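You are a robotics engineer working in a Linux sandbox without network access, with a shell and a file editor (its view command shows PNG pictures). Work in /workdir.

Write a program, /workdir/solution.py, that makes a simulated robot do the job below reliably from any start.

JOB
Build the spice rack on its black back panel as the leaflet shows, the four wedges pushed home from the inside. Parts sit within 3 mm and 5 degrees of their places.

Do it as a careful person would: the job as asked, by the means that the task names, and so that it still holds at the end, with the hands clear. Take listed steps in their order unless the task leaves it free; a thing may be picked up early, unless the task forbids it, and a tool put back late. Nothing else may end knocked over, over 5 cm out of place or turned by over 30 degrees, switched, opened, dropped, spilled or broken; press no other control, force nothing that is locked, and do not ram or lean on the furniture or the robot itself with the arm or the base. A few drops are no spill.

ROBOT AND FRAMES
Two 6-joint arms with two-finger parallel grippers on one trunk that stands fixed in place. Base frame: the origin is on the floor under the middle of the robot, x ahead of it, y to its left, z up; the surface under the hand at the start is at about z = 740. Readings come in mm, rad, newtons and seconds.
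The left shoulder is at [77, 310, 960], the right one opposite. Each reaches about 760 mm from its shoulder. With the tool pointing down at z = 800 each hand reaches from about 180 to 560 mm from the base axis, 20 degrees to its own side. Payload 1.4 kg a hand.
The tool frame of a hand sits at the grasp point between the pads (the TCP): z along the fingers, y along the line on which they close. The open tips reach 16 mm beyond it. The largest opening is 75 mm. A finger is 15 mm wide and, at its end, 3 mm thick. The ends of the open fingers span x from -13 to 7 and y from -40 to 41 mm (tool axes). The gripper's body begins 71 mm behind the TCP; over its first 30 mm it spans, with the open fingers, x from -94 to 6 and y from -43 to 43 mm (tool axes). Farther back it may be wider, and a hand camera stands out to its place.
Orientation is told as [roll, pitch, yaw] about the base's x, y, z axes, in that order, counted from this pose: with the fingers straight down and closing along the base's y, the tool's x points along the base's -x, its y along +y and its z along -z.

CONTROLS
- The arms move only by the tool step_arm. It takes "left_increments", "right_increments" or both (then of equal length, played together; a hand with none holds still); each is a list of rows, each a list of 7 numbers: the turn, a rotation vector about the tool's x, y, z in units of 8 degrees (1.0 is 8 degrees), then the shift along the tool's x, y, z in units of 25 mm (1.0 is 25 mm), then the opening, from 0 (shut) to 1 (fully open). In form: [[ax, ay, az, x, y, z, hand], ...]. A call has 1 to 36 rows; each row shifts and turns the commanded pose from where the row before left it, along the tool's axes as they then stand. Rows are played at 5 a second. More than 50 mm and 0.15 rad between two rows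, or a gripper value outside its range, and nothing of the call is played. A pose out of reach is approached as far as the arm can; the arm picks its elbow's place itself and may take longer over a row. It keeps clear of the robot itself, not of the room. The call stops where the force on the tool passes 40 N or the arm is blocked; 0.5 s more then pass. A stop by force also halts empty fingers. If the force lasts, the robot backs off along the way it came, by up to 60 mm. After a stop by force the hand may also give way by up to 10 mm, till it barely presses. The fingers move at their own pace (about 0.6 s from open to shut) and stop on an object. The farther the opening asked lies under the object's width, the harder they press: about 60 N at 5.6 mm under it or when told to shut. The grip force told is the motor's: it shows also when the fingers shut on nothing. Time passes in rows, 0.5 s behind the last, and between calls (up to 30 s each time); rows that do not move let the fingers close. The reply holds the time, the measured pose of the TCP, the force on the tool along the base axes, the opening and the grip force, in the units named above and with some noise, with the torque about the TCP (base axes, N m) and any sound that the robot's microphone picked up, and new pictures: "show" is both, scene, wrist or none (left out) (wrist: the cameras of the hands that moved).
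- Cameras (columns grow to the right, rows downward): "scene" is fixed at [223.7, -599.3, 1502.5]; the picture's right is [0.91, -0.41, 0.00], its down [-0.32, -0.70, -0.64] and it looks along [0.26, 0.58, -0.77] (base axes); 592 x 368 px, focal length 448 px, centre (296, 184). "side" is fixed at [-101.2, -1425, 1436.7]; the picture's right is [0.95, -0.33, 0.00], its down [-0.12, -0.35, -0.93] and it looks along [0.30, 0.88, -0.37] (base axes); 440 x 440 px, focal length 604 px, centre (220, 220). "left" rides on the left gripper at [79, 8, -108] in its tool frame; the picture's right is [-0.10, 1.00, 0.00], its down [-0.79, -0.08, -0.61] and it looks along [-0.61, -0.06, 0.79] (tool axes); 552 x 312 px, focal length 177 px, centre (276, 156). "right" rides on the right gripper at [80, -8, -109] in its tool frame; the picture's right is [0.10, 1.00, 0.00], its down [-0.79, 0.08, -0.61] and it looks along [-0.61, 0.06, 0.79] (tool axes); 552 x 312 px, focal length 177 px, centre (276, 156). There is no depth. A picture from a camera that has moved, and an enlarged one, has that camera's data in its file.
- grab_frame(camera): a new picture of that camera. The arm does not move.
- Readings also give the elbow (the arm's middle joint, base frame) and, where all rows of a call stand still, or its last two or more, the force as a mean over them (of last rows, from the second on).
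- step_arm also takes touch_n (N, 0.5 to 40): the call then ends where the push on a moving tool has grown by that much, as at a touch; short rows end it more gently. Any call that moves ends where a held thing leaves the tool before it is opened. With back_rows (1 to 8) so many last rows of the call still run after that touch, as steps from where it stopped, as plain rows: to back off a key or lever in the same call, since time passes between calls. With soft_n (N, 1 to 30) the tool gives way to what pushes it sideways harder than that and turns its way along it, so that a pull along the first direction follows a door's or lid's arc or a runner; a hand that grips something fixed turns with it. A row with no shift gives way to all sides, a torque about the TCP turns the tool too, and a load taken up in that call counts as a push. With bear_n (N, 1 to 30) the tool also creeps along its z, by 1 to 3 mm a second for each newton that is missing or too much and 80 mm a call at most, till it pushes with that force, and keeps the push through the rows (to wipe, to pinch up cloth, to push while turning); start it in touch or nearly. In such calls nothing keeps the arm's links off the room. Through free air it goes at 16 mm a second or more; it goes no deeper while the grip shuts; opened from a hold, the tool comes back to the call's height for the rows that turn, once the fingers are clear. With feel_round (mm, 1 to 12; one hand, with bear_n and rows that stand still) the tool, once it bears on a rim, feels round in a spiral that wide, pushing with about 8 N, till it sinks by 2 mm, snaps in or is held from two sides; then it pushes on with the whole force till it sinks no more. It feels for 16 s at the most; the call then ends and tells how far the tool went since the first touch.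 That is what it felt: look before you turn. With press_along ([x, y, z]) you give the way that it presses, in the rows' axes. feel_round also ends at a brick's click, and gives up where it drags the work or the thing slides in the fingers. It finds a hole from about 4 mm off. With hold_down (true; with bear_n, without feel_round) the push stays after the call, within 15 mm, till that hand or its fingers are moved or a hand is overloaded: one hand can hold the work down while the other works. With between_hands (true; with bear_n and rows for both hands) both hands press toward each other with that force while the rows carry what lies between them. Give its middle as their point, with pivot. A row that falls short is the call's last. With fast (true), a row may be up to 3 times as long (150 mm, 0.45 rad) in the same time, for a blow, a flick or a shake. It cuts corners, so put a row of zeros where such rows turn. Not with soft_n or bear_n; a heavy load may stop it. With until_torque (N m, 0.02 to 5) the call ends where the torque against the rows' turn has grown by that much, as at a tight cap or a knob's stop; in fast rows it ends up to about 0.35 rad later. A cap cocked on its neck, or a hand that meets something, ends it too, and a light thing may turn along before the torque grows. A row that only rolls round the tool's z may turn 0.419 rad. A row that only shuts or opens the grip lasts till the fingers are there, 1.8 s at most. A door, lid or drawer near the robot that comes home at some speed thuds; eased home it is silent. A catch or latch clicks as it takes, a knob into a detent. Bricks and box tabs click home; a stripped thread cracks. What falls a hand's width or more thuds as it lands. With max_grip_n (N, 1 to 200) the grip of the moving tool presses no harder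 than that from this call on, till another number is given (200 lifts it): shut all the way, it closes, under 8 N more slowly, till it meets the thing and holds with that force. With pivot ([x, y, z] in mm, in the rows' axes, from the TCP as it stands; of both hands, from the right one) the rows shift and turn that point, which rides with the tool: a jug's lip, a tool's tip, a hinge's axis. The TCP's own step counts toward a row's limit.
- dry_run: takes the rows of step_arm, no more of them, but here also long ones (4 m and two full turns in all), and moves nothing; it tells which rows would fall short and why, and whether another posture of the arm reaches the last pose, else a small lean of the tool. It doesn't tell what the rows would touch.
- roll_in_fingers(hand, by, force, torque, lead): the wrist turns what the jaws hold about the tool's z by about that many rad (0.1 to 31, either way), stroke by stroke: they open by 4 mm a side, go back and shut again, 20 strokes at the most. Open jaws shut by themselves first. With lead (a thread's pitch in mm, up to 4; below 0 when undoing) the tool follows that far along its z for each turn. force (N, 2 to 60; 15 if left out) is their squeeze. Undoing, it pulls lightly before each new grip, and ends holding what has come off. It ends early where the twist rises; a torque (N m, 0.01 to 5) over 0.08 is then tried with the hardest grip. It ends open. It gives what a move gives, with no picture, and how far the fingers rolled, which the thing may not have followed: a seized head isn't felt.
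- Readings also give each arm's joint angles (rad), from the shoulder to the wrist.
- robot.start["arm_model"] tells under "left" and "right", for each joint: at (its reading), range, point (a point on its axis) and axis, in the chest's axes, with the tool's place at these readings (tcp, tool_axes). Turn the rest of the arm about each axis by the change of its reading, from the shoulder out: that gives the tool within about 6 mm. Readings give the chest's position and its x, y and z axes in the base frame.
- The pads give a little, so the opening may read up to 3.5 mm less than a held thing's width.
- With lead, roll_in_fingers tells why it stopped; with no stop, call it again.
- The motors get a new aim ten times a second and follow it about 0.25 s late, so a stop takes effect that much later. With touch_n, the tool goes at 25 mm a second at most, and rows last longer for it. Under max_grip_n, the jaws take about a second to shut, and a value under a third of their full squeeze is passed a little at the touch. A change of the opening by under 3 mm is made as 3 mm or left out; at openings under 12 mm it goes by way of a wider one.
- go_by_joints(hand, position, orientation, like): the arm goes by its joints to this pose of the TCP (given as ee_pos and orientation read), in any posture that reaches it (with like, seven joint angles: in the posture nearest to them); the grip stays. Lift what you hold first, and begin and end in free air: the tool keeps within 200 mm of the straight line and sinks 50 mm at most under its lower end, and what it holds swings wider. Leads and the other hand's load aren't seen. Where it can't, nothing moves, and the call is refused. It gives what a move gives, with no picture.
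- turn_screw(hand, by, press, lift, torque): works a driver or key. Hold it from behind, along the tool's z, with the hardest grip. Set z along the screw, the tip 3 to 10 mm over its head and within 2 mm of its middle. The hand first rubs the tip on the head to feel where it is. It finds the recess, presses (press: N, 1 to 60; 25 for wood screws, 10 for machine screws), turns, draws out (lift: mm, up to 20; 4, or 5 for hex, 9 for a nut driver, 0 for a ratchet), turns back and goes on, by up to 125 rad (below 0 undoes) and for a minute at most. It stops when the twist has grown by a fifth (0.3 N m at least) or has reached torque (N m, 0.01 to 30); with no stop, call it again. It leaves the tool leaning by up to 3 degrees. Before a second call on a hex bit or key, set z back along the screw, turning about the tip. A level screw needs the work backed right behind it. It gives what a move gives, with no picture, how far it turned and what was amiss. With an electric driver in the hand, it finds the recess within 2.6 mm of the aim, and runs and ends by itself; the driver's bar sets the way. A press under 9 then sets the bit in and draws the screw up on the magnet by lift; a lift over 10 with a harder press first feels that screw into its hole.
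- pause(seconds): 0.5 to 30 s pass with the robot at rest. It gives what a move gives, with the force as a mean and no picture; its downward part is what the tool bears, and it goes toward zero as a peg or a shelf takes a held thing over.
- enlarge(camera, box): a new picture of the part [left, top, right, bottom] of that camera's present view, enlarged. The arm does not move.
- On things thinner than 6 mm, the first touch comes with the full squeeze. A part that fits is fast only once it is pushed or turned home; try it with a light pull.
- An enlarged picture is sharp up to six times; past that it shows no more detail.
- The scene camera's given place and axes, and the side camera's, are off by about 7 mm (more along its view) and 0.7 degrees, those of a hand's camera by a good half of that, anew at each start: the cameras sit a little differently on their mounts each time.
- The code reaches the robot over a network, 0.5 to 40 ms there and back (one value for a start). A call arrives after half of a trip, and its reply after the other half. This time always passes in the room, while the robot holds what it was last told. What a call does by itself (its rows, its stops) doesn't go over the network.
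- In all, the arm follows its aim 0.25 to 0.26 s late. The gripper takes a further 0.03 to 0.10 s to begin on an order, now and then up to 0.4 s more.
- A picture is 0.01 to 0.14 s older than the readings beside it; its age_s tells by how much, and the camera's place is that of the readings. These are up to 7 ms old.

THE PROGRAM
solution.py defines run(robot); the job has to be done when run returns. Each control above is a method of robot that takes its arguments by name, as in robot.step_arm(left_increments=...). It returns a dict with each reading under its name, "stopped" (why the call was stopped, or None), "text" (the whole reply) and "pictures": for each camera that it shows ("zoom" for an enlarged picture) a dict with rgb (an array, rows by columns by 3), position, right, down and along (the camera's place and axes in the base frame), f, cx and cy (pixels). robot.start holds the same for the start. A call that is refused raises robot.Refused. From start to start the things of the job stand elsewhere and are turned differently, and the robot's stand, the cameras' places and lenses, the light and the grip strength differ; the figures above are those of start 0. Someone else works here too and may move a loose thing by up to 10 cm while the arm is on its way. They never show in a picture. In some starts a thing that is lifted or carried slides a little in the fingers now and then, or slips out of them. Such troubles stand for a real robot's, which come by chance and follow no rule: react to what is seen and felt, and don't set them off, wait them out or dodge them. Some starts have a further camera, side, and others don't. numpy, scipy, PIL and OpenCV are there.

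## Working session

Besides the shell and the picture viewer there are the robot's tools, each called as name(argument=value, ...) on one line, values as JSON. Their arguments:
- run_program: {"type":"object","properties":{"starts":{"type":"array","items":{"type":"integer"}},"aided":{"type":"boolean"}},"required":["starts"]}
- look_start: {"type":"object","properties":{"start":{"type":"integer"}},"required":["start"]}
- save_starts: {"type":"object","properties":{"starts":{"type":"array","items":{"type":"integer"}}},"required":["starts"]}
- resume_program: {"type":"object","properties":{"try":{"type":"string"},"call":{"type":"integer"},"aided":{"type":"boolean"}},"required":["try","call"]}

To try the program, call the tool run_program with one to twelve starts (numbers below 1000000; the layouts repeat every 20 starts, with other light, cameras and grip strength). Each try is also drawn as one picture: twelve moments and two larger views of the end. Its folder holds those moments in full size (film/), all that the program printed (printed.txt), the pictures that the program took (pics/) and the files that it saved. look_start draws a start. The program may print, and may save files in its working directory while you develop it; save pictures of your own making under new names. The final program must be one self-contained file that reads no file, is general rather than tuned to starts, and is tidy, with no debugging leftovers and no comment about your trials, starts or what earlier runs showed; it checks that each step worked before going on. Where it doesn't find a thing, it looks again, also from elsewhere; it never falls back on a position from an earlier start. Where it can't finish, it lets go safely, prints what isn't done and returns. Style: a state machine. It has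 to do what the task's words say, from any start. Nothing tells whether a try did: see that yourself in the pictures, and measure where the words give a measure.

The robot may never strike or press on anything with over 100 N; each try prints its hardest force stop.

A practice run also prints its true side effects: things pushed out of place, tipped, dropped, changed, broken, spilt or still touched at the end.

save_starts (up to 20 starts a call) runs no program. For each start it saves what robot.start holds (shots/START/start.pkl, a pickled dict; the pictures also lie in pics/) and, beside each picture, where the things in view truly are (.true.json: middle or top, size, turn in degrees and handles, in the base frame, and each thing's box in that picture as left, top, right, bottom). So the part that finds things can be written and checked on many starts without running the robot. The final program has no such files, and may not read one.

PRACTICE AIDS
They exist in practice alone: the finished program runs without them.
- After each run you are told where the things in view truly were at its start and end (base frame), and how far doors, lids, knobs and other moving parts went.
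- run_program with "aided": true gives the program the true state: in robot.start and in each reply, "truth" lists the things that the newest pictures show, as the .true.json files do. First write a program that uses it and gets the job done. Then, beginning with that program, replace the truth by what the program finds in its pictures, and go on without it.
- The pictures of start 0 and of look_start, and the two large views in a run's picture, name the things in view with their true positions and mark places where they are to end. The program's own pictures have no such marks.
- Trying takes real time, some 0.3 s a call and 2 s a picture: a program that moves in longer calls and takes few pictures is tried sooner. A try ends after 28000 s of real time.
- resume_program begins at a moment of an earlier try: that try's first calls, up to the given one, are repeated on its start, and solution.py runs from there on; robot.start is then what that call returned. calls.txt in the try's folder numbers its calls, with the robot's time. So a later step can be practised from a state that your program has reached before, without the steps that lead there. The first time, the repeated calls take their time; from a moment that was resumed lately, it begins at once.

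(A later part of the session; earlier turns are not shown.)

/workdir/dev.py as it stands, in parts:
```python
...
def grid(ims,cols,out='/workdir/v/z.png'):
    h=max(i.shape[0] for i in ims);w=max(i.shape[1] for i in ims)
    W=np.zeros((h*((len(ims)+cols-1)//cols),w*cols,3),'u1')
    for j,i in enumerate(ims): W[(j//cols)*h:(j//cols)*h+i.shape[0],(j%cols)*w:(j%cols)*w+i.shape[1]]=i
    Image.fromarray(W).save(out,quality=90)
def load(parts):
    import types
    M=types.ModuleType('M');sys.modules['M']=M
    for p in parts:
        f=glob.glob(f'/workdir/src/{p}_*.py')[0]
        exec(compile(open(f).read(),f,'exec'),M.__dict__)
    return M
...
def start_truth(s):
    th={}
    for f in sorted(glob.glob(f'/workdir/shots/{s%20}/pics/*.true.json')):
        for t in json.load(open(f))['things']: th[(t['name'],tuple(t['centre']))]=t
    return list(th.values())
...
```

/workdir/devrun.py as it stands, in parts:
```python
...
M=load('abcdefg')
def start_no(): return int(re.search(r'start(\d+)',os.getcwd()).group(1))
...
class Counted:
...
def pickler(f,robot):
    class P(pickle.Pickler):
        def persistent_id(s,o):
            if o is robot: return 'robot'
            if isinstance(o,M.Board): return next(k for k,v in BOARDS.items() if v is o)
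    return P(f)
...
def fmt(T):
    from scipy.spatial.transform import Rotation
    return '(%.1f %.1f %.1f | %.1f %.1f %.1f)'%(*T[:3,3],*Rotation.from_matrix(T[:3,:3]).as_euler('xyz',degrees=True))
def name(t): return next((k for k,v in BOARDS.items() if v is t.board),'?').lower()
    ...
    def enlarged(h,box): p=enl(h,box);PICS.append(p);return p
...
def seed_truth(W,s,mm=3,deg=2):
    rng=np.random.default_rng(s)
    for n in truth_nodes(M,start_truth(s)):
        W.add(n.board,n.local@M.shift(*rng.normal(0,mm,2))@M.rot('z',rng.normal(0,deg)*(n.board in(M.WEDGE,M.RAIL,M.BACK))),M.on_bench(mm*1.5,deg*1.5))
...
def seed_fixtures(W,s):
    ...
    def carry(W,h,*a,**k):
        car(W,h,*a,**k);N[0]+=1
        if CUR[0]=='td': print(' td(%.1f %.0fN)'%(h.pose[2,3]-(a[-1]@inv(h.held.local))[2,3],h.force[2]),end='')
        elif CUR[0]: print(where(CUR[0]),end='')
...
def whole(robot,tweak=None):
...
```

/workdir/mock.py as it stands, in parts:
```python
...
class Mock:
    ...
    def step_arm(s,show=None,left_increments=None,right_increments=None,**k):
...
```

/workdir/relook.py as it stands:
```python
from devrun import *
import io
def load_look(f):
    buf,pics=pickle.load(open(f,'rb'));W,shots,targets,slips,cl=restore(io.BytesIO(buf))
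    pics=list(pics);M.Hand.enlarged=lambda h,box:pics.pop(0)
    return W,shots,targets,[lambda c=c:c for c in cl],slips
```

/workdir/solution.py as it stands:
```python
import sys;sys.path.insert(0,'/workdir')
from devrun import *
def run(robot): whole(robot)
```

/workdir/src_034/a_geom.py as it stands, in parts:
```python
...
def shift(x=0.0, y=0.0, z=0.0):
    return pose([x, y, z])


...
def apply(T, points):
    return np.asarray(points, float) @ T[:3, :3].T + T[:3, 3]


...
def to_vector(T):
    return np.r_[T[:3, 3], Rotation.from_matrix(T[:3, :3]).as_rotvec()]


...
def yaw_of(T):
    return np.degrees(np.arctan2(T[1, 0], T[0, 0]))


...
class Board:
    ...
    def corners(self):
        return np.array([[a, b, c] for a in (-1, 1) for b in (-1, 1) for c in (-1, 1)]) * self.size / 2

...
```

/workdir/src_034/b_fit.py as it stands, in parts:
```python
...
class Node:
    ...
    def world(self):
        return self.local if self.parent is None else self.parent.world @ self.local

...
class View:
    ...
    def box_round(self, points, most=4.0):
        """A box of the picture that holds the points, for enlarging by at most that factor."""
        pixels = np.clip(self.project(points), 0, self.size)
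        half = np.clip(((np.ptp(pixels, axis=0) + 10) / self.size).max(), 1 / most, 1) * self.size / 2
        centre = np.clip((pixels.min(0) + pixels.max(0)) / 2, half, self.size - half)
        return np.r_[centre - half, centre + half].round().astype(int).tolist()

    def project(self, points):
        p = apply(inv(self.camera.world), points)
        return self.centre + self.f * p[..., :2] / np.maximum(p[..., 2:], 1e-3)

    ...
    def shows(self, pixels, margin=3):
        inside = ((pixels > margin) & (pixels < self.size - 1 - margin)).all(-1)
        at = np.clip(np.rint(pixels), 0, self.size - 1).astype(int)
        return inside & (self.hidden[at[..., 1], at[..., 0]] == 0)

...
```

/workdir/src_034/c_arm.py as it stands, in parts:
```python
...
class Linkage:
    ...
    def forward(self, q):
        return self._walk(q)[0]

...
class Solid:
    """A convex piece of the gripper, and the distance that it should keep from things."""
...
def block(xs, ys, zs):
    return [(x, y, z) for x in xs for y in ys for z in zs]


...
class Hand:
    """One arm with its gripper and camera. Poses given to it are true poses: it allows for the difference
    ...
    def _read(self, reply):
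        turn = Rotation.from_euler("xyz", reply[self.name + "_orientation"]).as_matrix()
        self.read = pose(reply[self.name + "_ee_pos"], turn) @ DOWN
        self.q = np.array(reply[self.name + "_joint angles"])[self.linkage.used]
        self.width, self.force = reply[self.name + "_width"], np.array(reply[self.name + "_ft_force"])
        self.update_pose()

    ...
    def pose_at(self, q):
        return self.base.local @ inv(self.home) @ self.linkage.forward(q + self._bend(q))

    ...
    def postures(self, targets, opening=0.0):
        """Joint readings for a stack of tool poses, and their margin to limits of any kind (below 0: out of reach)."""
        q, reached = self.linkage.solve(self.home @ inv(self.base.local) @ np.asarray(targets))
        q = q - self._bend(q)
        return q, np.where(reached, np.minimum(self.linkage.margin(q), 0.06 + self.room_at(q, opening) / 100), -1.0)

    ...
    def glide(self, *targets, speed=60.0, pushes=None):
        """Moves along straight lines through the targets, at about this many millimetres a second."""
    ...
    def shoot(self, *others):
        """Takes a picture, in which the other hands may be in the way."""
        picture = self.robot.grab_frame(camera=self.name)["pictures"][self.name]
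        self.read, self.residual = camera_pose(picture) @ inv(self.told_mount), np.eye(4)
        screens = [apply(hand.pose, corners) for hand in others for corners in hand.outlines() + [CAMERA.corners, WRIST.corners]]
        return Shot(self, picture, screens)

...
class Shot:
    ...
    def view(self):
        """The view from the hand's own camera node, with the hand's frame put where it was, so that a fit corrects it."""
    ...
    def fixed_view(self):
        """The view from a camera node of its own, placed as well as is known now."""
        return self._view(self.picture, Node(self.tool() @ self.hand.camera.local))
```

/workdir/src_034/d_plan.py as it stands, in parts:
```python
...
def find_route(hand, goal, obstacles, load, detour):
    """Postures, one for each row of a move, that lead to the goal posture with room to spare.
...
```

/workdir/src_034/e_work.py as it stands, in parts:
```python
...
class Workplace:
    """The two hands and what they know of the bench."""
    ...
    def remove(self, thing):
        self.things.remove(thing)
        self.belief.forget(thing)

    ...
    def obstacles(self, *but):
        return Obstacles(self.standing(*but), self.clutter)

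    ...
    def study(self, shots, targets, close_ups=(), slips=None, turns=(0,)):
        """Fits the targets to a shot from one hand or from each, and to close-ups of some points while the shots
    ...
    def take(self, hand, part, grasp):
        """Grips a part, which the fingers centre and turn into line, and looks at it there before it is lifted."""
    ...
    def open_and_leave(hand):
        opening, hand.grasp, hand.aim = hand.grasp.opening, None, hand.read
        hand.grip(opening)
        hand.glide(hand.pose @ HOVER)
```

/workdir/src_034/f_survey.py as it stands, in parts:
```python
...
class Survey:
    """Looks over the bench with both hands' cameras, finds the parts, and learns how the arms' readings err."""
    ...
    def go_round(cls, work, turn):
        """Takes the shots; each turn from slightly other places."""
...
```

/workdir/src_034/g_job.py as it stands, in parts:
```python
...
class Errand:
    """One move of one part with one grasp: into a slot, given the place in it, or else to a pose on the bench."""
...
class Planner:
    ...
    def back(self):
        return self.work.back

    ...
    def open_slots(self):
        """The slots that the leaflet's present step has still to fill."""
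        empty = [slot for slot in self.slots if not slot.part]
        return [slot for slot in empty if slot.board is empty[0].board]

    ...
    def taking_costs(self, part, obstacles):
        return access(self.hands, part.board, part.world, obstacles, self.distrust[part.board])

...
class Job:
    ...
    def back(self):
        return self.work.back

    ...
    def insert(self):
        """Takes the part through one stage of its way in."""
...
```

```bash
cd /workdir; sed -n 1,332p src/c_arm.py
```

```text
# ---------------------------------------------------------------- arms and hands

def box_distance(points, boxes):
    """Distance of each point from the nearest of some boxes, given by their low and high corners."""
    outside = np.maximum(boxes[:, 0] - points[..., None, :], points[..., None, :] - boxes[:, 1])
    return np.linalg.norm(outside.clip(0), axis=-1).min(-1, initial=np.inf)


class Linkage:
    """Kinematics of one arm, for single postures and for stacks of them."""

    STRAIGHT_ELBOW = 0.24
    MASSES = (1.4, 1.0, 0.45, 0.4, 0.9)
    PLATFORM = np.array([[(-200, -470, 794), (157, 470, 857)]])
    # Spheres round the hand: x, y, z, radius, and the way that they go as the fingers open.
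    HAND = np.array([(87, 0, -121, 16, 0), (45, 0, -121, 12, 0), (-15, 0, -5, 22, 0), (-42, 0, -130, 45, 0), (-42, 0, -190, 50, 0)]
                    + [sphere for x in (6.5, -44, -94) for way in (-1, 1)
                       for sphere in ((x, 24 * way, -60, 18, way), (x, 43 * way, -95, 11, 0), (x / 2, 14 * way, -33, 18, way))])

    def __init__(self, model, chest):
        self.used = [k for k, (low, high) in enumerate(model["range"]) if high > low]
        self.at, self.range = np.array(model["at"])[self.used], np.array(model["range"])[self.used]
        self.range[2, 0] = self.STRAIGHT_ELBOW + 0.15
        self.points = apply(chest, np.array(model["point"])[self.used])
        self.axes = np.array(model["axis"])[self.used] @ chest[:3, :3].T
        self.axes /= np.linalg.norm(self.axes, axis=1)[:, None]
        self.sense = np.sign(self.axes[0, 2])
        self.tool = chest @ pose(model["tcp"], squared(np.array(model["tool_axes"]).T))
        self.twists = np.zeros((6, 4, 4))
        self.twists[:, :3, :3] = np.cross(np.eye(3), self.axes[:, None])
        self.twists[:, :3, 3] = np.cross(self.points, self.axes)

    def _walk(self, q):
        T, points, axes = np.broadcast_to(np.eye(4), q.shape[:-1] + (4, 4)), [], []
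        for k, S in enumerate(self.twists):
            points.append(T[..., :3, :3] @ self.points[k] + T[..., :3, 3])
            axes.append(T[..., :3, :3] @ self.axes[k])
            angle = (q[..., k] - self.at[k])[..., None, None]
            T = T @ (np.eye(4) + np.sin(angle) * S + (1 - np.cos(angle)) * (S @ S))
        return T @ self.tool, np.stack(points, -2), np.stack(axes, -2)

    def forward(self, q):
        return self._walk(q)[0]

    def jacobian(self, q):
        """The tool's pose, and how it shifts and turns in its own axes with each joint."""
        T, points, axes = self._walk(q)
        R = T[..., :3, :3]
        return T, np.concatenate([np.cross(axes, T[..., None, :3, 3] - points) @ R, axes @ R], -1).swapaxes(-1, -2)

    def load(self, q):
        """Torque of the arm's own weight on each joint, in N m."""
        T, p, axes = self._walk(q)
        centres = [(p[..., 1, :] + p[..., 2, :]) / 2, (p[..., 2, :] + p[..., 3, :]) / 2, p[..., 3, :], p[..., 4, :],
                   (p[..., 5, :] + T[..., :3, :] @ [-40, 0, -40, 1]) / 2]
        return sum((np.cross(centre[..., None, :] - p, [0, 0, -9.81e-3 * mass]) * axes).sum(-1) * (np.arange(6) <= k + 1)
                   for k, (centre, mass) in enumerate(zip(centres, self.MASSES)))

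    def solve(self, targets):
        """Elbow-up joint angles for a stack of tool poses, and which of the poses they reach."""
        away = targets[:, :2, :] @ [-40, 0, -150, 1] - self.points[0, :2]
        heading = np.arctan2(away[:, 1], away[:, 0])
        yaw = np.arctan2(-targets[:, 0, 1], targets[:, 1, 1])
        q = np.c_[self.sense * heading, np.tile([0.6, 1.4, 0.9, np.pi / 2], (len(targets), 1)), self.sense * (heading - yaw)]
        scale = np.array([1, 1, 1, 200, 200, 200])
        for _ in range(18):
            T, J = self.jacobian(q)
            back = T[:, :3, :3].swapaxes(1, 2)
            miss = np.c_[(back @ (targets - T)[:, :3, 3:])[..., 0],
                         Rotation.from_matrix(back @ targets[:, :3, :3]).as_rotvec()] * scale
            if np.abs(miss).max() < 0.01:
                break
            J = J * scale[:, None]
            step = np.linalg.solve(J.swapaxes(1, 2) @ J + 30 * np.eye(6), J.swapaxes(1, 2) @ miss[..., None])[..., 0]
            q = q + step / np.maximum(1, np.abs(step).max(1, keepdims=True) / 0.5)
            q[:, 2] = np.maximum(q[:, 2], self.STRAIGHT_ELBOW + 0.05)
        q[:, 5] = np.radians(wrap(np.degrees(q[:, 5])))
        return q, np.abs(miss).max(1) < 0.5

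    def spheres(self, q, opening=0.0):
        """Centres and radii of spheres round the hand, and then round the wrist and the forearm."""
        T, joints, axes = self._walk(q)
        hand = self.HAND[:, :3] + np.multiply.outer(np.divide(opening, 2), self.HAND[:, 4:] * [0, 1, 0])
        forearm = joints[..., 2:3, :] + np.linspace(0, 1, 6)[:, None] * (joints[..., 3:4, :] - joints[..., 2:3, :])
        hand = hand @ T[..., :3, :3].swapaxes(-1, -2) + T[..., None, :3, 3]
        return np.concatenate([hand, (joints - 22 * self.sense * axes)[..., 4:5, :], forearm], -2), np.r_[self.HAND[:, 3], 50, [42] * 6]

    def body_clearance(self, q, opening):
        """Distance of the hand from the robot's platform, from the arms' feet on it and from its own upper arm."""
        p, joints = self.spheres(q, opening)[0][..., :len(self.HAND), :], self._walk(q)[1]
        foot = np.array([[self.points[1] - [0, 0, 100], self.points[1] + [0, 0, 30]]])
        shoulder, upper_arm = joints[..., 1:2, :], joints[..., 2:3, :] - joints[..., 1:2, :]
        along = (((p - shoulder) * upper_arm).sum(-1) / (upper_arm ** 2).sum(-1)).clip(0, 1)
        limbs = np.minimum(box_distance(p, np.vstack([foot, foot * [1, -1, 1]])),
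                           np.linalg.norm(p - shoulder - along[..., None] * upper_arm, axis=-1))
        return (np.minimum(box_distance(p, self.PLATFORM) - 2, limbs - 52) - self.HAND[:, 3]).min(-1)

    def margin(self, q):
        return np.minimum(q - self.range[:, 0], self.range[:, 1] - q).min(-1)


class Solid:
    """A convex piece of the gripper, and the distance that it should keep from things."""

    def __init__(self, corners, margin):
        self.corners, self.margin = np.array(corners, float), margin
        self.planes = np.unique(ConvexHull(self.corners).equations.round(4), axis=0)

    def distance(self, points):
        return (points @ self.planes[:, :3].T + self.planes[:, 3]).max(1)


def block(xs, ys, zs):
    return [(x, y, z) for x in xs for y in ys for z in zs]


TIP = 16.0
FINGER = [Solid(block((6.5, -5), (0, 2.5), [TIP]) + block((6.5, -30), (0, 6.5), [-11]), 1.5),
          Solid(block((6.5, -30), (0, 6.5), [-11]) + block((6.5, -66), (0, 20), [-45]), 2.5),
          Solid(block((6.5, -66), (0, 20), [-45]) + block((6.5, -94), (0, 24), (-55, -71)), 5)]
PALM = Solid(block((6.5, -94), (-43, 43), (-68, -130)), 6)
CAMERA = Solid(block((74, 101), (-22, 22), (-107, -135)) + block([6.5], (-22, 22), (-100, -130)), 10)
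WRIST = Solid(block((20, -104), (-62, 62), (-130, -230)), 6)


class FingerFit(Fit):
    """Finds how a hand's camera sits on its mount from the outline of the hand's own fingers."""

    # Start and end of each edge of one finger, and the way from it to the background.
    EDGES = [((5.4, 3.2, 13.6), (8.6, 6.2, -16.4), (0, 1, 0)), ((8.6, 6.2, -16.4), (9.0, 18.3, -46.4), (0, 1, 0)),
             ((-6.9, -0.45, 12.6), (-42.3, 1.6, -26.4), (0, -1, 0)), ((5.4, 0.5, 14.6), (5.4, 1.3, 14.6), (1, 0, 1))]

    def __init__(self, hand, view):
        self.fingers = Node(np.eye(4), hand.frame)
        hand.belief.put(self.fingers, spread(0.4, 0.25))
        super().__init__(hand.belief, [self.fingers], [], [view])
        edges = np.array(self.EDGES) + np.array([[0, hand.width / 2, 0], [0, hand.width / 2, 0], [0, 0, 0]])
        self.lines = np.vstack([edges, edges * [1, -1, 1]])

    def outline(self, view, thing, spacing):
        counts = [16, 16, 16, 3] * 2
        edge = np.repeat(np.arange(8), counts)
        s = np.concatenate([np.linspace(0.1, 0.9, n) for n in counts])[:, None]
        a, b, out = self.lines[edge].swapaxes(0, 1)
        points = apply(thing.world, a + s * (b - a))
        pixels = view.project(points)
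        run = view.project(apply(thing.world, b)) - view.project(apply(thing.world, a))
        normals = run[:, ::-1] * [1, -1] / np.hypot(*run.T)[:, None]
        outside = view.project(points + out @ thing.world[:3, :3].T) - pixels
        normals *= np.sign((normals * outside).sum(1))[:, None]
        keep = view.shows(pixels)
        return points[keep], pixels[keep], normals[keep], np.tile([NAVY, UNKNOWN], (keep.sum(), 1)), edge[keep]


def camera_pose(picture):
    return pose(picture["position"], squared(np.c_[picture["right"], picture["down"], picture["along"]]))


def between(start, end, fractions):
    """Poses on the straight way from one pose to another."""
    step = to_vector(inv(start) @ end)
    return [start @ from_vector(step * f) for f in fractions]


def gap(a, b):
    """Distance in millimetres and angle in degrees between two poses."""
    step = to_vector(inv(a) @ b)
    return np.linalg.norm(step[:3]), np.degrees(np.linalg.norm(step[3:]))


class Hand:
    """One arm with its gripper and camera. Poses given to it are true poses: it allows for the difference
    between the motors' readings and the real tool, which it learns from every picture."""

    FULL_OPENING = 75.0
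    JITTER = spread(0.8, 0.18)
    STIFFNESS = np.array([300.0, 300.0, 300.0, 12.0, 12.0, 10.0])

    def __init__(self, robot, name, belief):
        start = robot.start
        self.robot, self.name, self.belief = robot, name, belief
        self.side = 1 if name == "left" else -1
        chest = pose(start["chest position"], squared(np.array(start["chest axes"]).T))
        self.linkage = Linkage(start["arm_model"][name], chest)
        self._expect_errors()
        self.frame, self.residual = Node(np.eye(4)), np.eye(4)
        self.held, self.grasp, self.overhead = None, None, np.zeros((0, 2, 3))
        self._read(start)
        self.aim, self.opening = self.read, min(self.width, self.FULL_OPENING)
        self.told_mount = inv(self.read) @ camera_pose(start["pictures"][name])
        self.camera = Node(self.told_mount, self.frame)
        belief.put(self.camera, spread([3, 3, 5], 0.25))

    def _expect_errors(self):
        """Joint offsets, sag under the arm's weight and a shift of its base, which cancel in the home posture."""
        self.offsets, self.sag = Numbers(np.radians([0, 0, -1, 0, 0, 0])), Numbers(np.radians([0, 0.04, 0.2, 0.28, 0.75, 0]))
        self.belief.put(self.offsets, np.diag(np.radians([0.6, 0.6, 1.1, 2.4, 1.7, 2.2]) ** 2))
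        self.belief.put(self.sag, np.diag(np.radians([0.001, 0.03, 0.05, 0.15, 0.3, 0.3]) ** 2))
        self.home = shift(300, self.side * 310, 990) @ DOWN
        q = self.linkage.solve(self.home[None])[0][0]
        gain = -self.linkage.jacobian(q)[1] * np.c_[[1, 1, 1, 0, 0, 0]]
        self.base = Node(self.home @ from_vector(gain @ self._bend(q)) @ rot("y", -0.6))
        self.belief.put(self.base, spread(2.5, 0.35), [(self.offsets, gain), (self.sag, gain * self.linkage.load(q))])

    def _read(self, reply):
        turn = Rotation.from_euler("xyz", reply[self.name + "_orientation"]).as_matrix()
        self.read = pose(reply[self.name + "_ee_pos"], turn) @ DOWN
        self.q = np.array(reply[self.name + "_joint angles"])[self.linkage.used]
        self.width, self.force = reply[self.name + "_width"], np.array(reply[self.name + "_ft_force"])
        self.update_pose()

    def update_pose(self):
        self.frame.local = self.read @ self.error_at(self.q) @ self.residual

    def _bend(self, q):
        return self.offsets.value + self.sag.value * self.linkage.load(q)

    def error_at(self, q):
        return inv(self.linkage.forward(q)) @ self.pose_at(q)

    @property
    def pose(self):
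        return self.frame.local

    def pose_at(self, q):
        return self.base.local @ inv(self.home) @ self.linkage.forward(q + self._bend(q))

    def room_at(self, q, opening):
        """Distance of the arm from the robot's body and from what hangs over the bench."""
        centres, radii = self.linkage.spheres(q + self._bend(q), opening)
        overhead = box_distance(apply(self.base.local @ inv(self.home), centres), self.overhead) - radii
        return np.minimum(self.linkage.body_clearance(q, opening), overhead.min(-1) - 13)

    def postures(self, targets, opening=0.0):
        """Joint readings for a stack of tool poses, and their margin to limits of any kind (below 0: out of reach)."""
        q, reached = self.linkage.solve(self.home @ inv(self.base.local) @ np.asarray(targets))
        q = q - self._bend(q)
        return q, np.where(reached, np.minimum(self.linkage.margin(q), 0.06 + self.room_at(q, opening) / 100), -1.0)

    def _reading_for(self, target, push=None):
        """What to ask of the motors so that the tool is at the target while it pushes with (force, point)."""
        q = self.postures([target])[0][0]
        reading = target @ inv(self.error_at(q) @ self.residual)
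        if push is None:
            return reading
        force, point = push[0] @ target[:3, :3], apply(inv(target), push[1])
        torques = np.r_[force, np.cross(point, force)] @ self.linkage.jacobian(q)[1] / 1000
        give = torques * (1 / self.STIFFNESS + self.sag.value.clip(0))
        return reading @ inv(self.linkage.forward(q)) @ self.linkage.forward(q + give)

    def _play(self, readings):
        """Sends the tool through poses as the motors read them."""
        for first in range(0, len(readings), 36):
            rows = []
            for reading in readings[first:first + 36]:
                step = to_vector(inv(self.aim) @ reading)
                rows.append([*np.degrees(step[3:]) / 8, *step[:3] / 25, self.opening / self.FULL_OPENING])
                self.aim = reading
            reply = self.robot.step_arm(**{self.name + "_increments": np.round(rows, 5).tolist()}, show="none")
            self._read(reply)
            if reply["stopped"] or "out of reach" in reply["text"]:
                (distance, angle), self.aim = gap(self.aim, self.read), self.read
                if reply["stopped"]:
                    raise Setback(f"the {self.name} arm was stopped: {reply['stopped']}")
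                if distance > 25 or angle > 10:
                    raise OutOfReach(f"the {self.name} arm fell short")

    def glide(self, *targets, speed=60.0, pushes=None):
        """Moves along straight lines through the targets, at about this many millimetres a second."""
        readings = [self.aim]
        for target, push in zip(targets, pushes or itertools.repeat(None)):
            end = self._reading_for(target, push)
            distance, angle = gap(readings[-1], end)
            count = int(np.ceil(max(distance, 4 * angle, 0.1) / (speed / 5)))
            readings += between(readings[-1], end, np.arange(1, count + 1) / count)
        self._play(readings[1:])

    def follow(self, route):
        """Moves through a dense route of postures."""
        self.aim = self.read
        self._play(list(self.linkage.forward(route)))

    def settle(self, target, mm=1.0, degrees=0.5, tries=3):
        """Corrects the tool's place until it rests at the target, or on something."""
        for _ in range(tries):
            distance, angle = gap(self.pose, target)
            if distance < mm and angle < degrees or self.is_bearing():
                break
            self.allow_for_lag(0.8)
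            self.glide(target, speed=100)

    def allow_for_lag(self, share):
        """Makes later moves ask for more by this share of what the tool now trails its command."""
        self.aim = between(self.aim, self.read, [share])[0]

    def lower_until_touch(self):
        down = self.read[:3, :3].T @ [0, 0, -8 / 25]
        rows = [[0, 0, 0, *down.tolist(), self.opening / self.FULL_OPENING]] * int(min(36, (self.pose[2, 3] - BENCH_Z) / 8))
        self._read(self.robot.step_arm(**{self.name + "_increments": rows}, touch_n=6, show="none"))
        self.aim = self.read

    def grip(self, opening):
        self.opening = opening
        self._play([self.aim] * 2)

    def is_bearing(self):
        return self.force[2] > 7

    def is_holding(self):
        return -4 < self.width - self.grasp.width < 2

    def keep_correction(self):
        self.residual = inv(self.read @ self.error_at(self.q)) @ self.pose

    def outlines(self):
        """The corners of the gripper's pieces, in the tool's frame."""
        fingers = [(s.corners + [0, self.width / 2, 0]) * [1, way, 1] for s in FINGER for way in (-1, 1)]
        return fingers + [PALM.corners]

    def shoot(self, *others):
        """Takes a picture, in which the other hands may be in the way."""
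        picture = self.robot.grab_frame(camera=self.name)["pictures"][self.name]
        self.read, self.residual = camera_pose(picture) @ inv(self.told_mount), np.eye(4)
        screens = [apply(hand.pose, corners) for hand in others for corners in hand.outlines() + [CAMERA.corners, WRIST.corners]]
        return Shot(self, picture, screens)

    def enlarged(self, box):
        return self.robot.enlarge(camera=self.name, box=box)["pictures"]["zoom"]
```

```bash
cd /workdir; export OMP_NUM_THREADS=1 OPENBLAS_NUM_THREADS=1; cat > t20.py <<'E'
from relook import *
for a in sys.argv[1:]:
    r,s,n=a.split(':');W,shots,targets,cl,slips=load_look(f'runs/{r}_start{s}/L/{n}.pkl');main=list(slips or targets)[0]
    for sh in shots: sh.view()
    T0=main.local.copy();seen=W.study(shots,targets,cl,slips,(0,))
    print(a,name(main),seen[main],'in part frame',fmt(inv(T0)@main.local),'tool frame',(main.local-T0)[:3,3].round(1),'world',(main.parent.world[:3,:3]@(main.local-T0)[:3,3]).round(1))
E
python3 t20.py 034:74:23 034:77:27 034:74:54 034:73:54 034:78:49 034:81:64 034:75:43 034:75:15
```

```text
034:74:23 side seen in part frame (-3.5 0.1 -20.6 | 0.0 -0.4 0.3) tool frame [11.5  0.1 17.4] world [ -3.4  -0.  -20.6]
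034:77:27 shelf seen in part frame (-3.3 0.1 -22.0 | 0.2 -0.1 0.1) tool frame [ 6.3  0.  21.3] world [ -0.   -3.2 -22. ]
034:74:54 divider seen in part frame (0.7 -0.0 -7.6 | 0.0 -1.3 0.1) tool frame [ 0.3 -0.   7.6] world [ 0.7  0.  -7.6]
034:73:54 shelf seen in part frame (-0.4 -0.1 -4.9 | 0.1 4.7 -0.2) tool frame [ 1.1 -0.1  4.8] world [ 0.2 -0.4 -4.9]
034:78:49 shelf seen in part frame (0.5 0.3 -6.2 | -0.3 2.9 -0.1) tool frame [0.3 0.3 6.2] world [-0.2  0.5 -6.2]
034:81:64 divider seen in part frame (1.3 -0.0 -6.3 | 0.2 -0.9 0.0) tool frame [ 0.5 -0.   6.4] world [ 1.3 -0.  -6.3]
034:75:43 shelf seen in part frame (0.1 0.2 -5.1 | -0.3 3.2 0.0) tool frame [0.6 0.2 5.1] world [-0.2  0.1 -5.1]
034:75:15 side seen in part frame (0.1 -0.0 -4.0 | -0.1 3.3 -0.1) tool frame [ 0.5 -0.   4. ] world [ 0.1 -0.1 -4. ]
```

```bash
cd /workdir; cat dev.py | head -60; ls runs/034_start77/pics | awk -F_ '$1>=680 && $1<=712' | grep png | tr '\n' ' '; ls runs/034_start77/pics | tail -3; du -sh runs; df -h . | tail -1
```

```text
import numpy as np,cv2,pickle,json,glob,os,sys,time
from PIL import Image
def draw(M,view,things,targets=None,scale=1,gamma=.8,spacing=3,label=None):
    im=(255*(view.rgb/255.)**gamma).astype('u1')
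    if True:
        im=im.copy();im[cv2.morphologyEx(view.hidden,cv2.MORPH_GRADIENT,np.ones((2,2),'u1'))>0]=(0,160,0)
    im=cv2.resize(im,None,fx=scale,fy=scale,interpolation=cv2.INTER_CUBIC)
    for t in (targets or things):
        pts,px,n,m,e=M.edge_points(view,t,things,spacing*2)
        for p in (px+.5)*scale-.5:
            cv2.circle(im,(int(p[0]*16),int(p[1]*16)),12 if scale>1 else 8,(255,0,0),-1,cv2.LINE_AA,4)
    if label: cv2.putText(im,label,(3,12),0,.42,(255,255,0),1,cv2.LINE_AA)
    return im
def grid(ims,cols,out='/workdir/v/z.png'):
    h=max(i.shape[0] for i in ims);w=max(i.shape[1] for i in ims)
    W=np.zeros((h*((len(ims)+cols-1)//cols),w*cols,3),'u1')
    for j,i in enumerate(ims): W[(j//cols)*h:(j//cols)*h+i.shape[0],(j%cols)*w:(j%cols)*w+i.shape[1]]=i
    Image.fromarray(W).save(out,quality=90)
def load(parts):
    import types
    M=types.ModuleType('M');sys.modules['M']=M
    for p in parts:
        f=glob.glob(f'/workdir/src/{p}_*.py')[0]
        exec(compile(open(f).read(),f,'exec'),M.__dict__)
    return M
def camT(p):
    from scipy.spatial.transform import Rotation
    T=np.eye(4);T[:3,:3]=Rotation.from_matrix(np.c_[p['right'],p['down'],p['along']]).as_matrix();T[:3,3]=p['position'];return T
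def truth_nodes(M,truth):
    B={'spice rack back':M.BACK,'birch side panel':M.SIDE,'white shelf strip':M.SHELF,'oak guard rail':M.RAIL,'walnut wedge':M.WEDGE,'black divider':M.DIVIDER}
    out=[]
    for t in truth:
        if t['name'] in B:
            c=np.array(t['centre'],float)
            if t['name']=='oak guard rail' and c[2]<750:c[2]=744.5
            n=M.Node(M.shift(*c)@M.rot('z',t['yaw']),None,B[t['name']]);n.name=t['name'];out.append(n)
    return out
def start_truth(s):
    th={}
    for f in sorted(glob.glob(f'/workdir/shots/{s%20}/pics/*.true.json')):
        for t in json.load(open(f))['things']: th[(t['name'],tuple(t['centre']))]=t
    return list(th.values())
np.set_printoptions(precision=2,suppress=True,linewidth=200)
680_right.png 681_zoom.png 684_right.png 685_zoom.png 688_right.png 689_zoom.png 695_right.png 696_zoom.png 698_right.png 699_zoom.png 703_right.png 704_zoom.png 708_left.png 709_zoom.png 711_left.png 712_zoom.png 995_left.png
999_right.json
999_right.png
7.4G	runs
/dev/vda        252G  9.0G   73G  12% /
```

```bash
cd /workdir; sed -n 678,712p runs/034_start77/calls.txt | tr '\n' ';'; echo; ls runs/034_start77/pics/*.png | sed 's/.*\///' | sort -n | awk -F_ '$1>=630 && $1<=760' | tr '\n' ' '; cat runs/034_start77/pics/999_right.json
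```

```text
678 585.0 s step_arm;679 586.5 s step_arm;680 589.8 s step_arm;681 590.5 s step_arm;682 590.5 s grab_frame;683 593.2 s step_arm;684 593.2 s grab_frame;685 595.8 s step_arm;686 596.5 s step_arm;687 596.6 s grab_frame;688 599.0 s step_arm;689 599.7 s step_arm;690 599.7 s grab_frame;691 602.1 s step_arm;692 602.1 s grab_frame;693 603.9 s step_arm;694 604.6 s step_arm;695 604.7 s grab_frame;696 607.7 s step_arm;697 610.5 s step_arm;698 610.5 s grab_frame;699 613.2 s step_arm;700 613.2 s grab_frame;701 615.8 s step_arm;702 616.6 s step_arm;703 616.7 s grab_frame;704 619.1 s step_arm;705 619.8 s step_arm;706 619.8 s grab_frame;707 622.3 s step_arm;708 623.0 s step_arm;709 623.0 s grab_frame;710 625.0 s step_arm;711 625.0 s grab_frame;712 650.1 s step_arm;
631_left.png 632_zoom.png 634_left.png 635_zoom.png 637_left.png 638_zoom.png 641_left.png 642_zoom.png 647_left.png 648_zoom.png 650_left.png 651_zoom.png 655_left.png 656_zoom.png 660_right.png 661_zoom.png 665_right.png 666_zoom.png 670_right.png 671_zoom.png 675_right.png 676_zoom.png 680_right.png 681_zoom.png 684_right.png 685_zoom.png 688_right.png 689_zoom.png 695_right.png 696_zoom.png 698_right.png 699_zoom.png 703_right.png 704_zoom.png 708_left.png 709_zoom.png 711_left.png 712_zoom.png 715_left.png 716_zoom.png 724_left.png 726_left.png 729_left.png 732_left.png 734_left.png 737_left.png 740_right.png 742_right.png 745_right.png 749_right.png 752_right.png 754_right.png 757_right.png 758_zoom.png {"position": [258.2, -64.8, 1068.4], "right": [-0.2235, 0.9745, -0.0211], "down": [0.7434, 0.1843, 0.6428], "along": [0.6303, 0.128, -0.7657], "f": 176.7, "cx": 276.0, "cy": 156.0, "age_s": 0.041}
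```

```bash
cd /workdir; python3 - <<'E'
from dev import *
ims=[]
for n in (724,726,729,732,734,737):
    f=f'runs/034_start77/pics/{n}_left.png';j=json.load(open(f[:-3]+'json'));im=np.array(Image.open(f).convert('RGB'))
    p=np.array([413,270,763.])-j['position'];u=j['cx']+j['f']*(p@j['right'])/(p@j['along']);v=j['cy']+j['f']*(p@j['down'])/(p@j['along'])
    c=cv2.getRectSubPix(im,(100,80),(u,v));ims.append(cv2.resize(c,None,fx=4,fy=4,interpolation=cv2.INTER_CUBIC)[::-1,::-1])
grid(ims,3)
E
```

```text
(no output)
```

View /workdir/v/z.png

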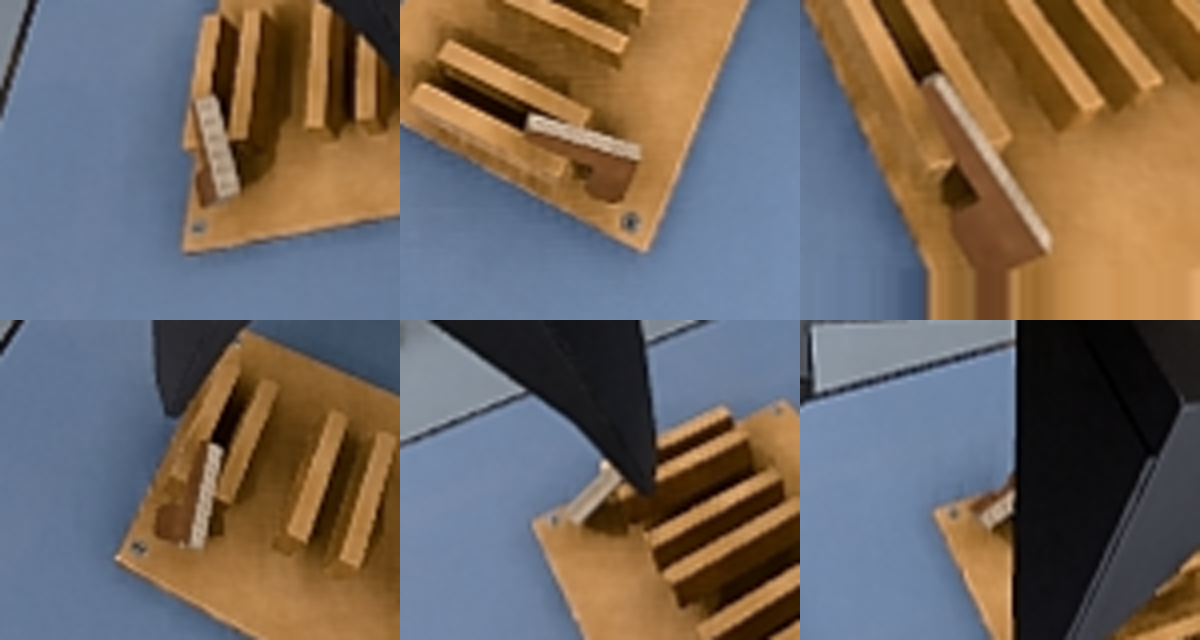

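```bash
cd /workdir
cat > exp4.py <<'E'
import sys;sys.path.insert(0,'/workdir')
from devrun import *
def drop_all(J,robot):
    W=J.work;rng=np.random.default_rng(start_no());QUIET[0]=2
    for part in W.all(WEDGE)+W.all(RAIL):
        try:
            costs=J.plan.taking_costs(part,W.obstacles(part))
            if not np.isfinite(costs.min()): continue
            e=Errand(0,J.hands,costs,part,None);h=e.hand
            W.take(h,part,e.grasp);W.carry(h,LIFT@part.world,speed=50)
            c=J.back.world[:3,3];load=Solid(apply(part.local,part.board.corners()),2)
            for k in range(40):
                T=shift(c[0]+rng.uniform(-40,40),c[1]+h.side*rng.uniform(20,70),740+125)@rot('z',yaw_of(part.world)+rng.uniform(-1,1)*(40+3*k))
                goal,margin=(r[0] for r in h.postures([T@inv(part.local)]))
                if margin>.15: break
            route=find_route(h,goal,W.obstacles(),load,0);k=min(len(route)-1,rng.integers(2,7) if rng.random()<.6 else rng.integers(1,len(route)))
            rows=[];h.aim=h.read
            for i,reading in enumerate(h.linkage.forward(route)[:36]):
                step=to_vector(inv(h.aim)@reading);h.aim=reading
                rows.append([*np.degrees(step[3:])/8,*step[:3]/25,0 if i<k else (e.grasp.width+8)/75])
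            h._read(robot.step_arm(**{h.name+'_increments':np.round(rows,5).tolist()},show='none'));h.aim=h.read;h.opening=e.grasp.width+8
            print('\nDROP',name(part),'row',k,'of',len(route),'at',(h.pose_at(route[k])@part.local)[:3,3].round())
            h.held=h.grasp=None;W.remove(part);h.glide(shift(z=30)@h.pose)
        except (Setback,robot.Refused) as x:
            print('\nSKIP',x)
            for h in W.hands:
                if h.grasp: h.held=None;W.open_and_leave(h)
            if part in W.things: W.remove(part)
    QUIET[0]=True;truth={};shoot=M.Hand.shoot;zooms=[];ZOOM=[False]
    def shoot_(h,*o):
        s=shoot(h,*o)
        for t in robot.last.get('truth',[]):
            if t['name'] in('walnut wedge','oak guard rail'): truth[(t['name'],tuple(np.round(np.array(t['centre'])/6)))]=t
        if ZOOM[0]:
            v=s.fixed_view();z=[]
            for t in list(truth.values()):
                c=np.array(t['centre'],float)
                if t['name']=='walnut wedge' and v.shows(v.project(c[None]),12)[0] and np.linalg.norm(c-v.camera.world[:3,3])<420: z.append((c,h.enlarged(v.box_round(c+np.array(block(*[(-35,35)]*3))))))
            zooms.append(z)
        return s
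    M.Hand.shoot=shoot_
    S1=Survey.go_round(W,1);ZOOM[0]=True;S2=Survey.go_round(W,2);M.Hand.shoot=shoot
    with open('D.pkl','wb') as f: pickler(f,robot).dump((W,J.plan,S1.shots,S2.shots,zooms,list(truth.values())))
    print('\nTRUTH',*truth.values(),sep='\n')
def run(robot):
    def tweak(J):
        ch=J.choose
        def choose():
            o=J.plan.open_slots()
            if o and o[0].board is RAIL: drop_all(J,J.work.robot);return None
            return ch()
        J.choose=choose
    whole(robot,tweak)
E
cat mock.py | head -70
```

```text
"""Kinematic stand-in for catching Python errors; pictures are blank."""
from devrun import *
from lib0 import R2ori
class Mock:
    class Refused(Exception): pass
    def __init__(s,n):
        s.start=pickle.load(open(f'/workdir/shots/{n%20}/start.pkl','rb'));s.r=dict(s.start);s.L={};s.C={};s.mt={};s.t=0;s.widths=lambda h:0
        for h in('left','right'):
            s.L[h]=M.Linkage(s.start['arm_model'][h],M.shift(0,0,960));s.C[h]=s.L[h].tool.copy();s.mt[h]=M.inv(s.C[h])@camT(s.start['pictures'][h])
    def step_arm(s,show=None,left_increments=None,right_increments=None,**k):
        for h,rows in(('left',left_increments),('right',right_increments)):
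            if not rows: continue
            assert len(rows)<=36
            for r in rows:
                r=np.array(r);assert 0<=r[6]<=1 and np.linalg.norm(r[3:6])<=2 and np.linalg.norm(r[:3])*np.radians(8)<=.15,r
                s.C[h]=s.C[h]@M.from_vector(np.r_[r[3:6]*25,np.radians(r[:3]*8)])
            q,ok=s.L[h].solve(s.C[h][None])
            if not ok[0] or s.L[h].margin(q[0])<-.1: print('MOCK out of reach',h,fmt(s.C[h]),q)
            s.t+=.2*len(rows)+.5
            s.r.update({h+'_ee_pos':list(s.C[h][:3,3]),h+'_orientation':list(R2ori(s.C[h][:3,:3])),h+'_joint angles':list(np.insert(q[0],2,0)),h+'_width':max(r[6]*75,s.widths(h)),'text':'','stopped':None,'time_s':s.t})
        return dict(s.r)
    def pause(s,seconds): return dict(s.r)
    def grab_frame(s,camera):
        p=dict(s.start['pictures'][camera])
        if camera in s.C:
            T=s.C[camera]@s.mt[camera];p.update(position=T[:3,3],right=T[:3,0],down=T[:3,1],along=T[:3,2])
        return {'pictures':{camera:p}}
    def enlarge(s,camera,box): return {'pictures':{'zoom':s.grab_frame(camera)['pictures'][camera]}}
if __name__=='__main__':
    import io
    def study(W,shots,targets,close_ups=(),slips=None,turns=0):
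        for s in shots: v=s.view();[v.box_round(c()) for c in close_ups]
        return {t:SEEN for t in targets}
    M.Workplace.study=study;M.Workplace.find_mount=lambda W,h:True
    M.Workplace.touch_down=lambda W,h,T:W.carry(h,T)
    rf=M.Hand._reading_for;M.Hand._reading_for=lambda h,t,p=None:rf(h,t)
    def survey(J):
        W=J.work;J.surveys+=1
        if J.surveys==1: seed_truth(W,n,0,0);seed_fixtures(W,n);W.back=W.all(BACK)[0]
        return J.choose
    Job.survey=survey;wa=M.Workplace.watch;out=[]
    def watch(W,*a):
        r=wa(W,*a);out.append('' if len(r)==2 else 'NOWATCH');return r
    M.Workplace.watch=watch;ch=Job.choose
    def choose(J):
        r=ch(J);e=J.errand
        if e: out.append('%s%s%s%.0f'%(e.hand.name[0].upper(),name(e.part)[:2],'' if e.slot else '>(%d,%d,%d)'%(*e.target[:2,3],yaw_of(e.target)),e.cost)+('t%.0f'%-np.degrees(np.arcsin(e.grasp.tool[2,0])))+('s%d'%e.grasp.slew if e.grasp.slew else ''))
        return r
    Job.choose=choose
    for n in map(int,sys.argv[1:]):
        m=Mock(n);J=Job(m);J.MOST_SETBACKS=1;t=time.time();out.clear()
        m.widths=lambda h:(lambda g:g.width if g else 0)(J.hands[h=='right'].grasp)
        J.run();print(n,'%.0fs'%(time.time()-t),' '.join(filter(None,out)),flush=True)
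```

```bash
cd /workdir; export OMP_NUM_THREADS=1 OPENBLAS_NUM_THREADS=1; mkdir -p /tmp/x_start3 && cd /tmp/x_start3 && cat > t.py <<'E'
import sys;sys.path.insert(0,'/workdir')
from mock import *
import exp4
def study(W,shots,targets,close_ups=(),slips=None,turns=0):
    for s in shots: v=s.view()
    return {t:SEEN for t in targets}
M.Workplace.study=study
m=Mock(3);R=Counted(m);J=Job(R);W=J.work
m.widths=lambda h:(lambda g:g.width if g else 0)(J.hands[h=='right'].grasp)
seed_truth(W,3,0,0);seed_fixtures(W,3);W.back=W.all(BACK)[0]
g=m.grab_frame;m.grab_frame=lambda camera:dict(g(camera),truth=start_truth(3))
exp4.drop_all(J,R)
E
timeout 500 python3 t.py 2>&1 | grep -v '^$' | cut -c1-200 | tail; ls -la D.pkl; cp /workdir/exp4.py /workdir/solution.py
```

```text
DROP wedge row 3 of 12 at [ 482. -309.  839.]
DROP rail row 3 of 10 at [327.  76. 839.]
DROP rail row 6 of 11 at [389. -67. 851.]
TRUTH
{'name': 'oak guard rail', 'centre': [278.0, 142.0, 744.0], 'size': [254.0, 34.0, 9.0], 'yaw': -87.0, 'tilt': 0, 'foot_top_z': [740.0, 749.0], 'box': [89, 183, 131, 247]}
{'name': 'walnut wedge', 'centre': [289.0, 347.0, 751.0], 'size': [46.0, 9.0, 22.0], 'yaw': 77.0, 'tilt': 0, 'foot_top_z': [740.0, 762.0], 'box': [96, 165, 104, 177]}
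{'name': 'walnut wedge', 'centre': [591.0, 291.0, 751.0], 'size': [46.0, 9.0, 22.0], 'yaw': -119.0, 'tilt': 0, 'foot_top_z': [740.0, 762.0], 'box': [238, 153, 243, 165]}
{'name': 'oak guard rail', 'centre': [275.0, -205.0, 744.0], 'size': [254.0, 34.0, 9.0], 'yaw': -84.0, 'tilt': 0, 'foot_top_z': [740.0, 749.0], 'box': [105, 270, 180, 387]}
{'name': 'walnut wedge', 'centre': [581.0, -181.0, 751.0], 'size': [46.0, 9.0, 22.0], 'yaw': -6.0, 'tilt': 0, 'foot_top_z': [740.0, 762.0]}
{'name': 'walnut wedge', 'centre': [452.0, -393.0, 751.0], 'size': [46.0, 9.0, 22.0], 'yaw': -31.0, 'tilt': 0, 'foot_top_z': [740.0, 762.0], 'box': [296, 370, 336, 396]}
-rw-r--r-- 1 agent agent 2058695 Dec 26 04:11 D.pkl
```

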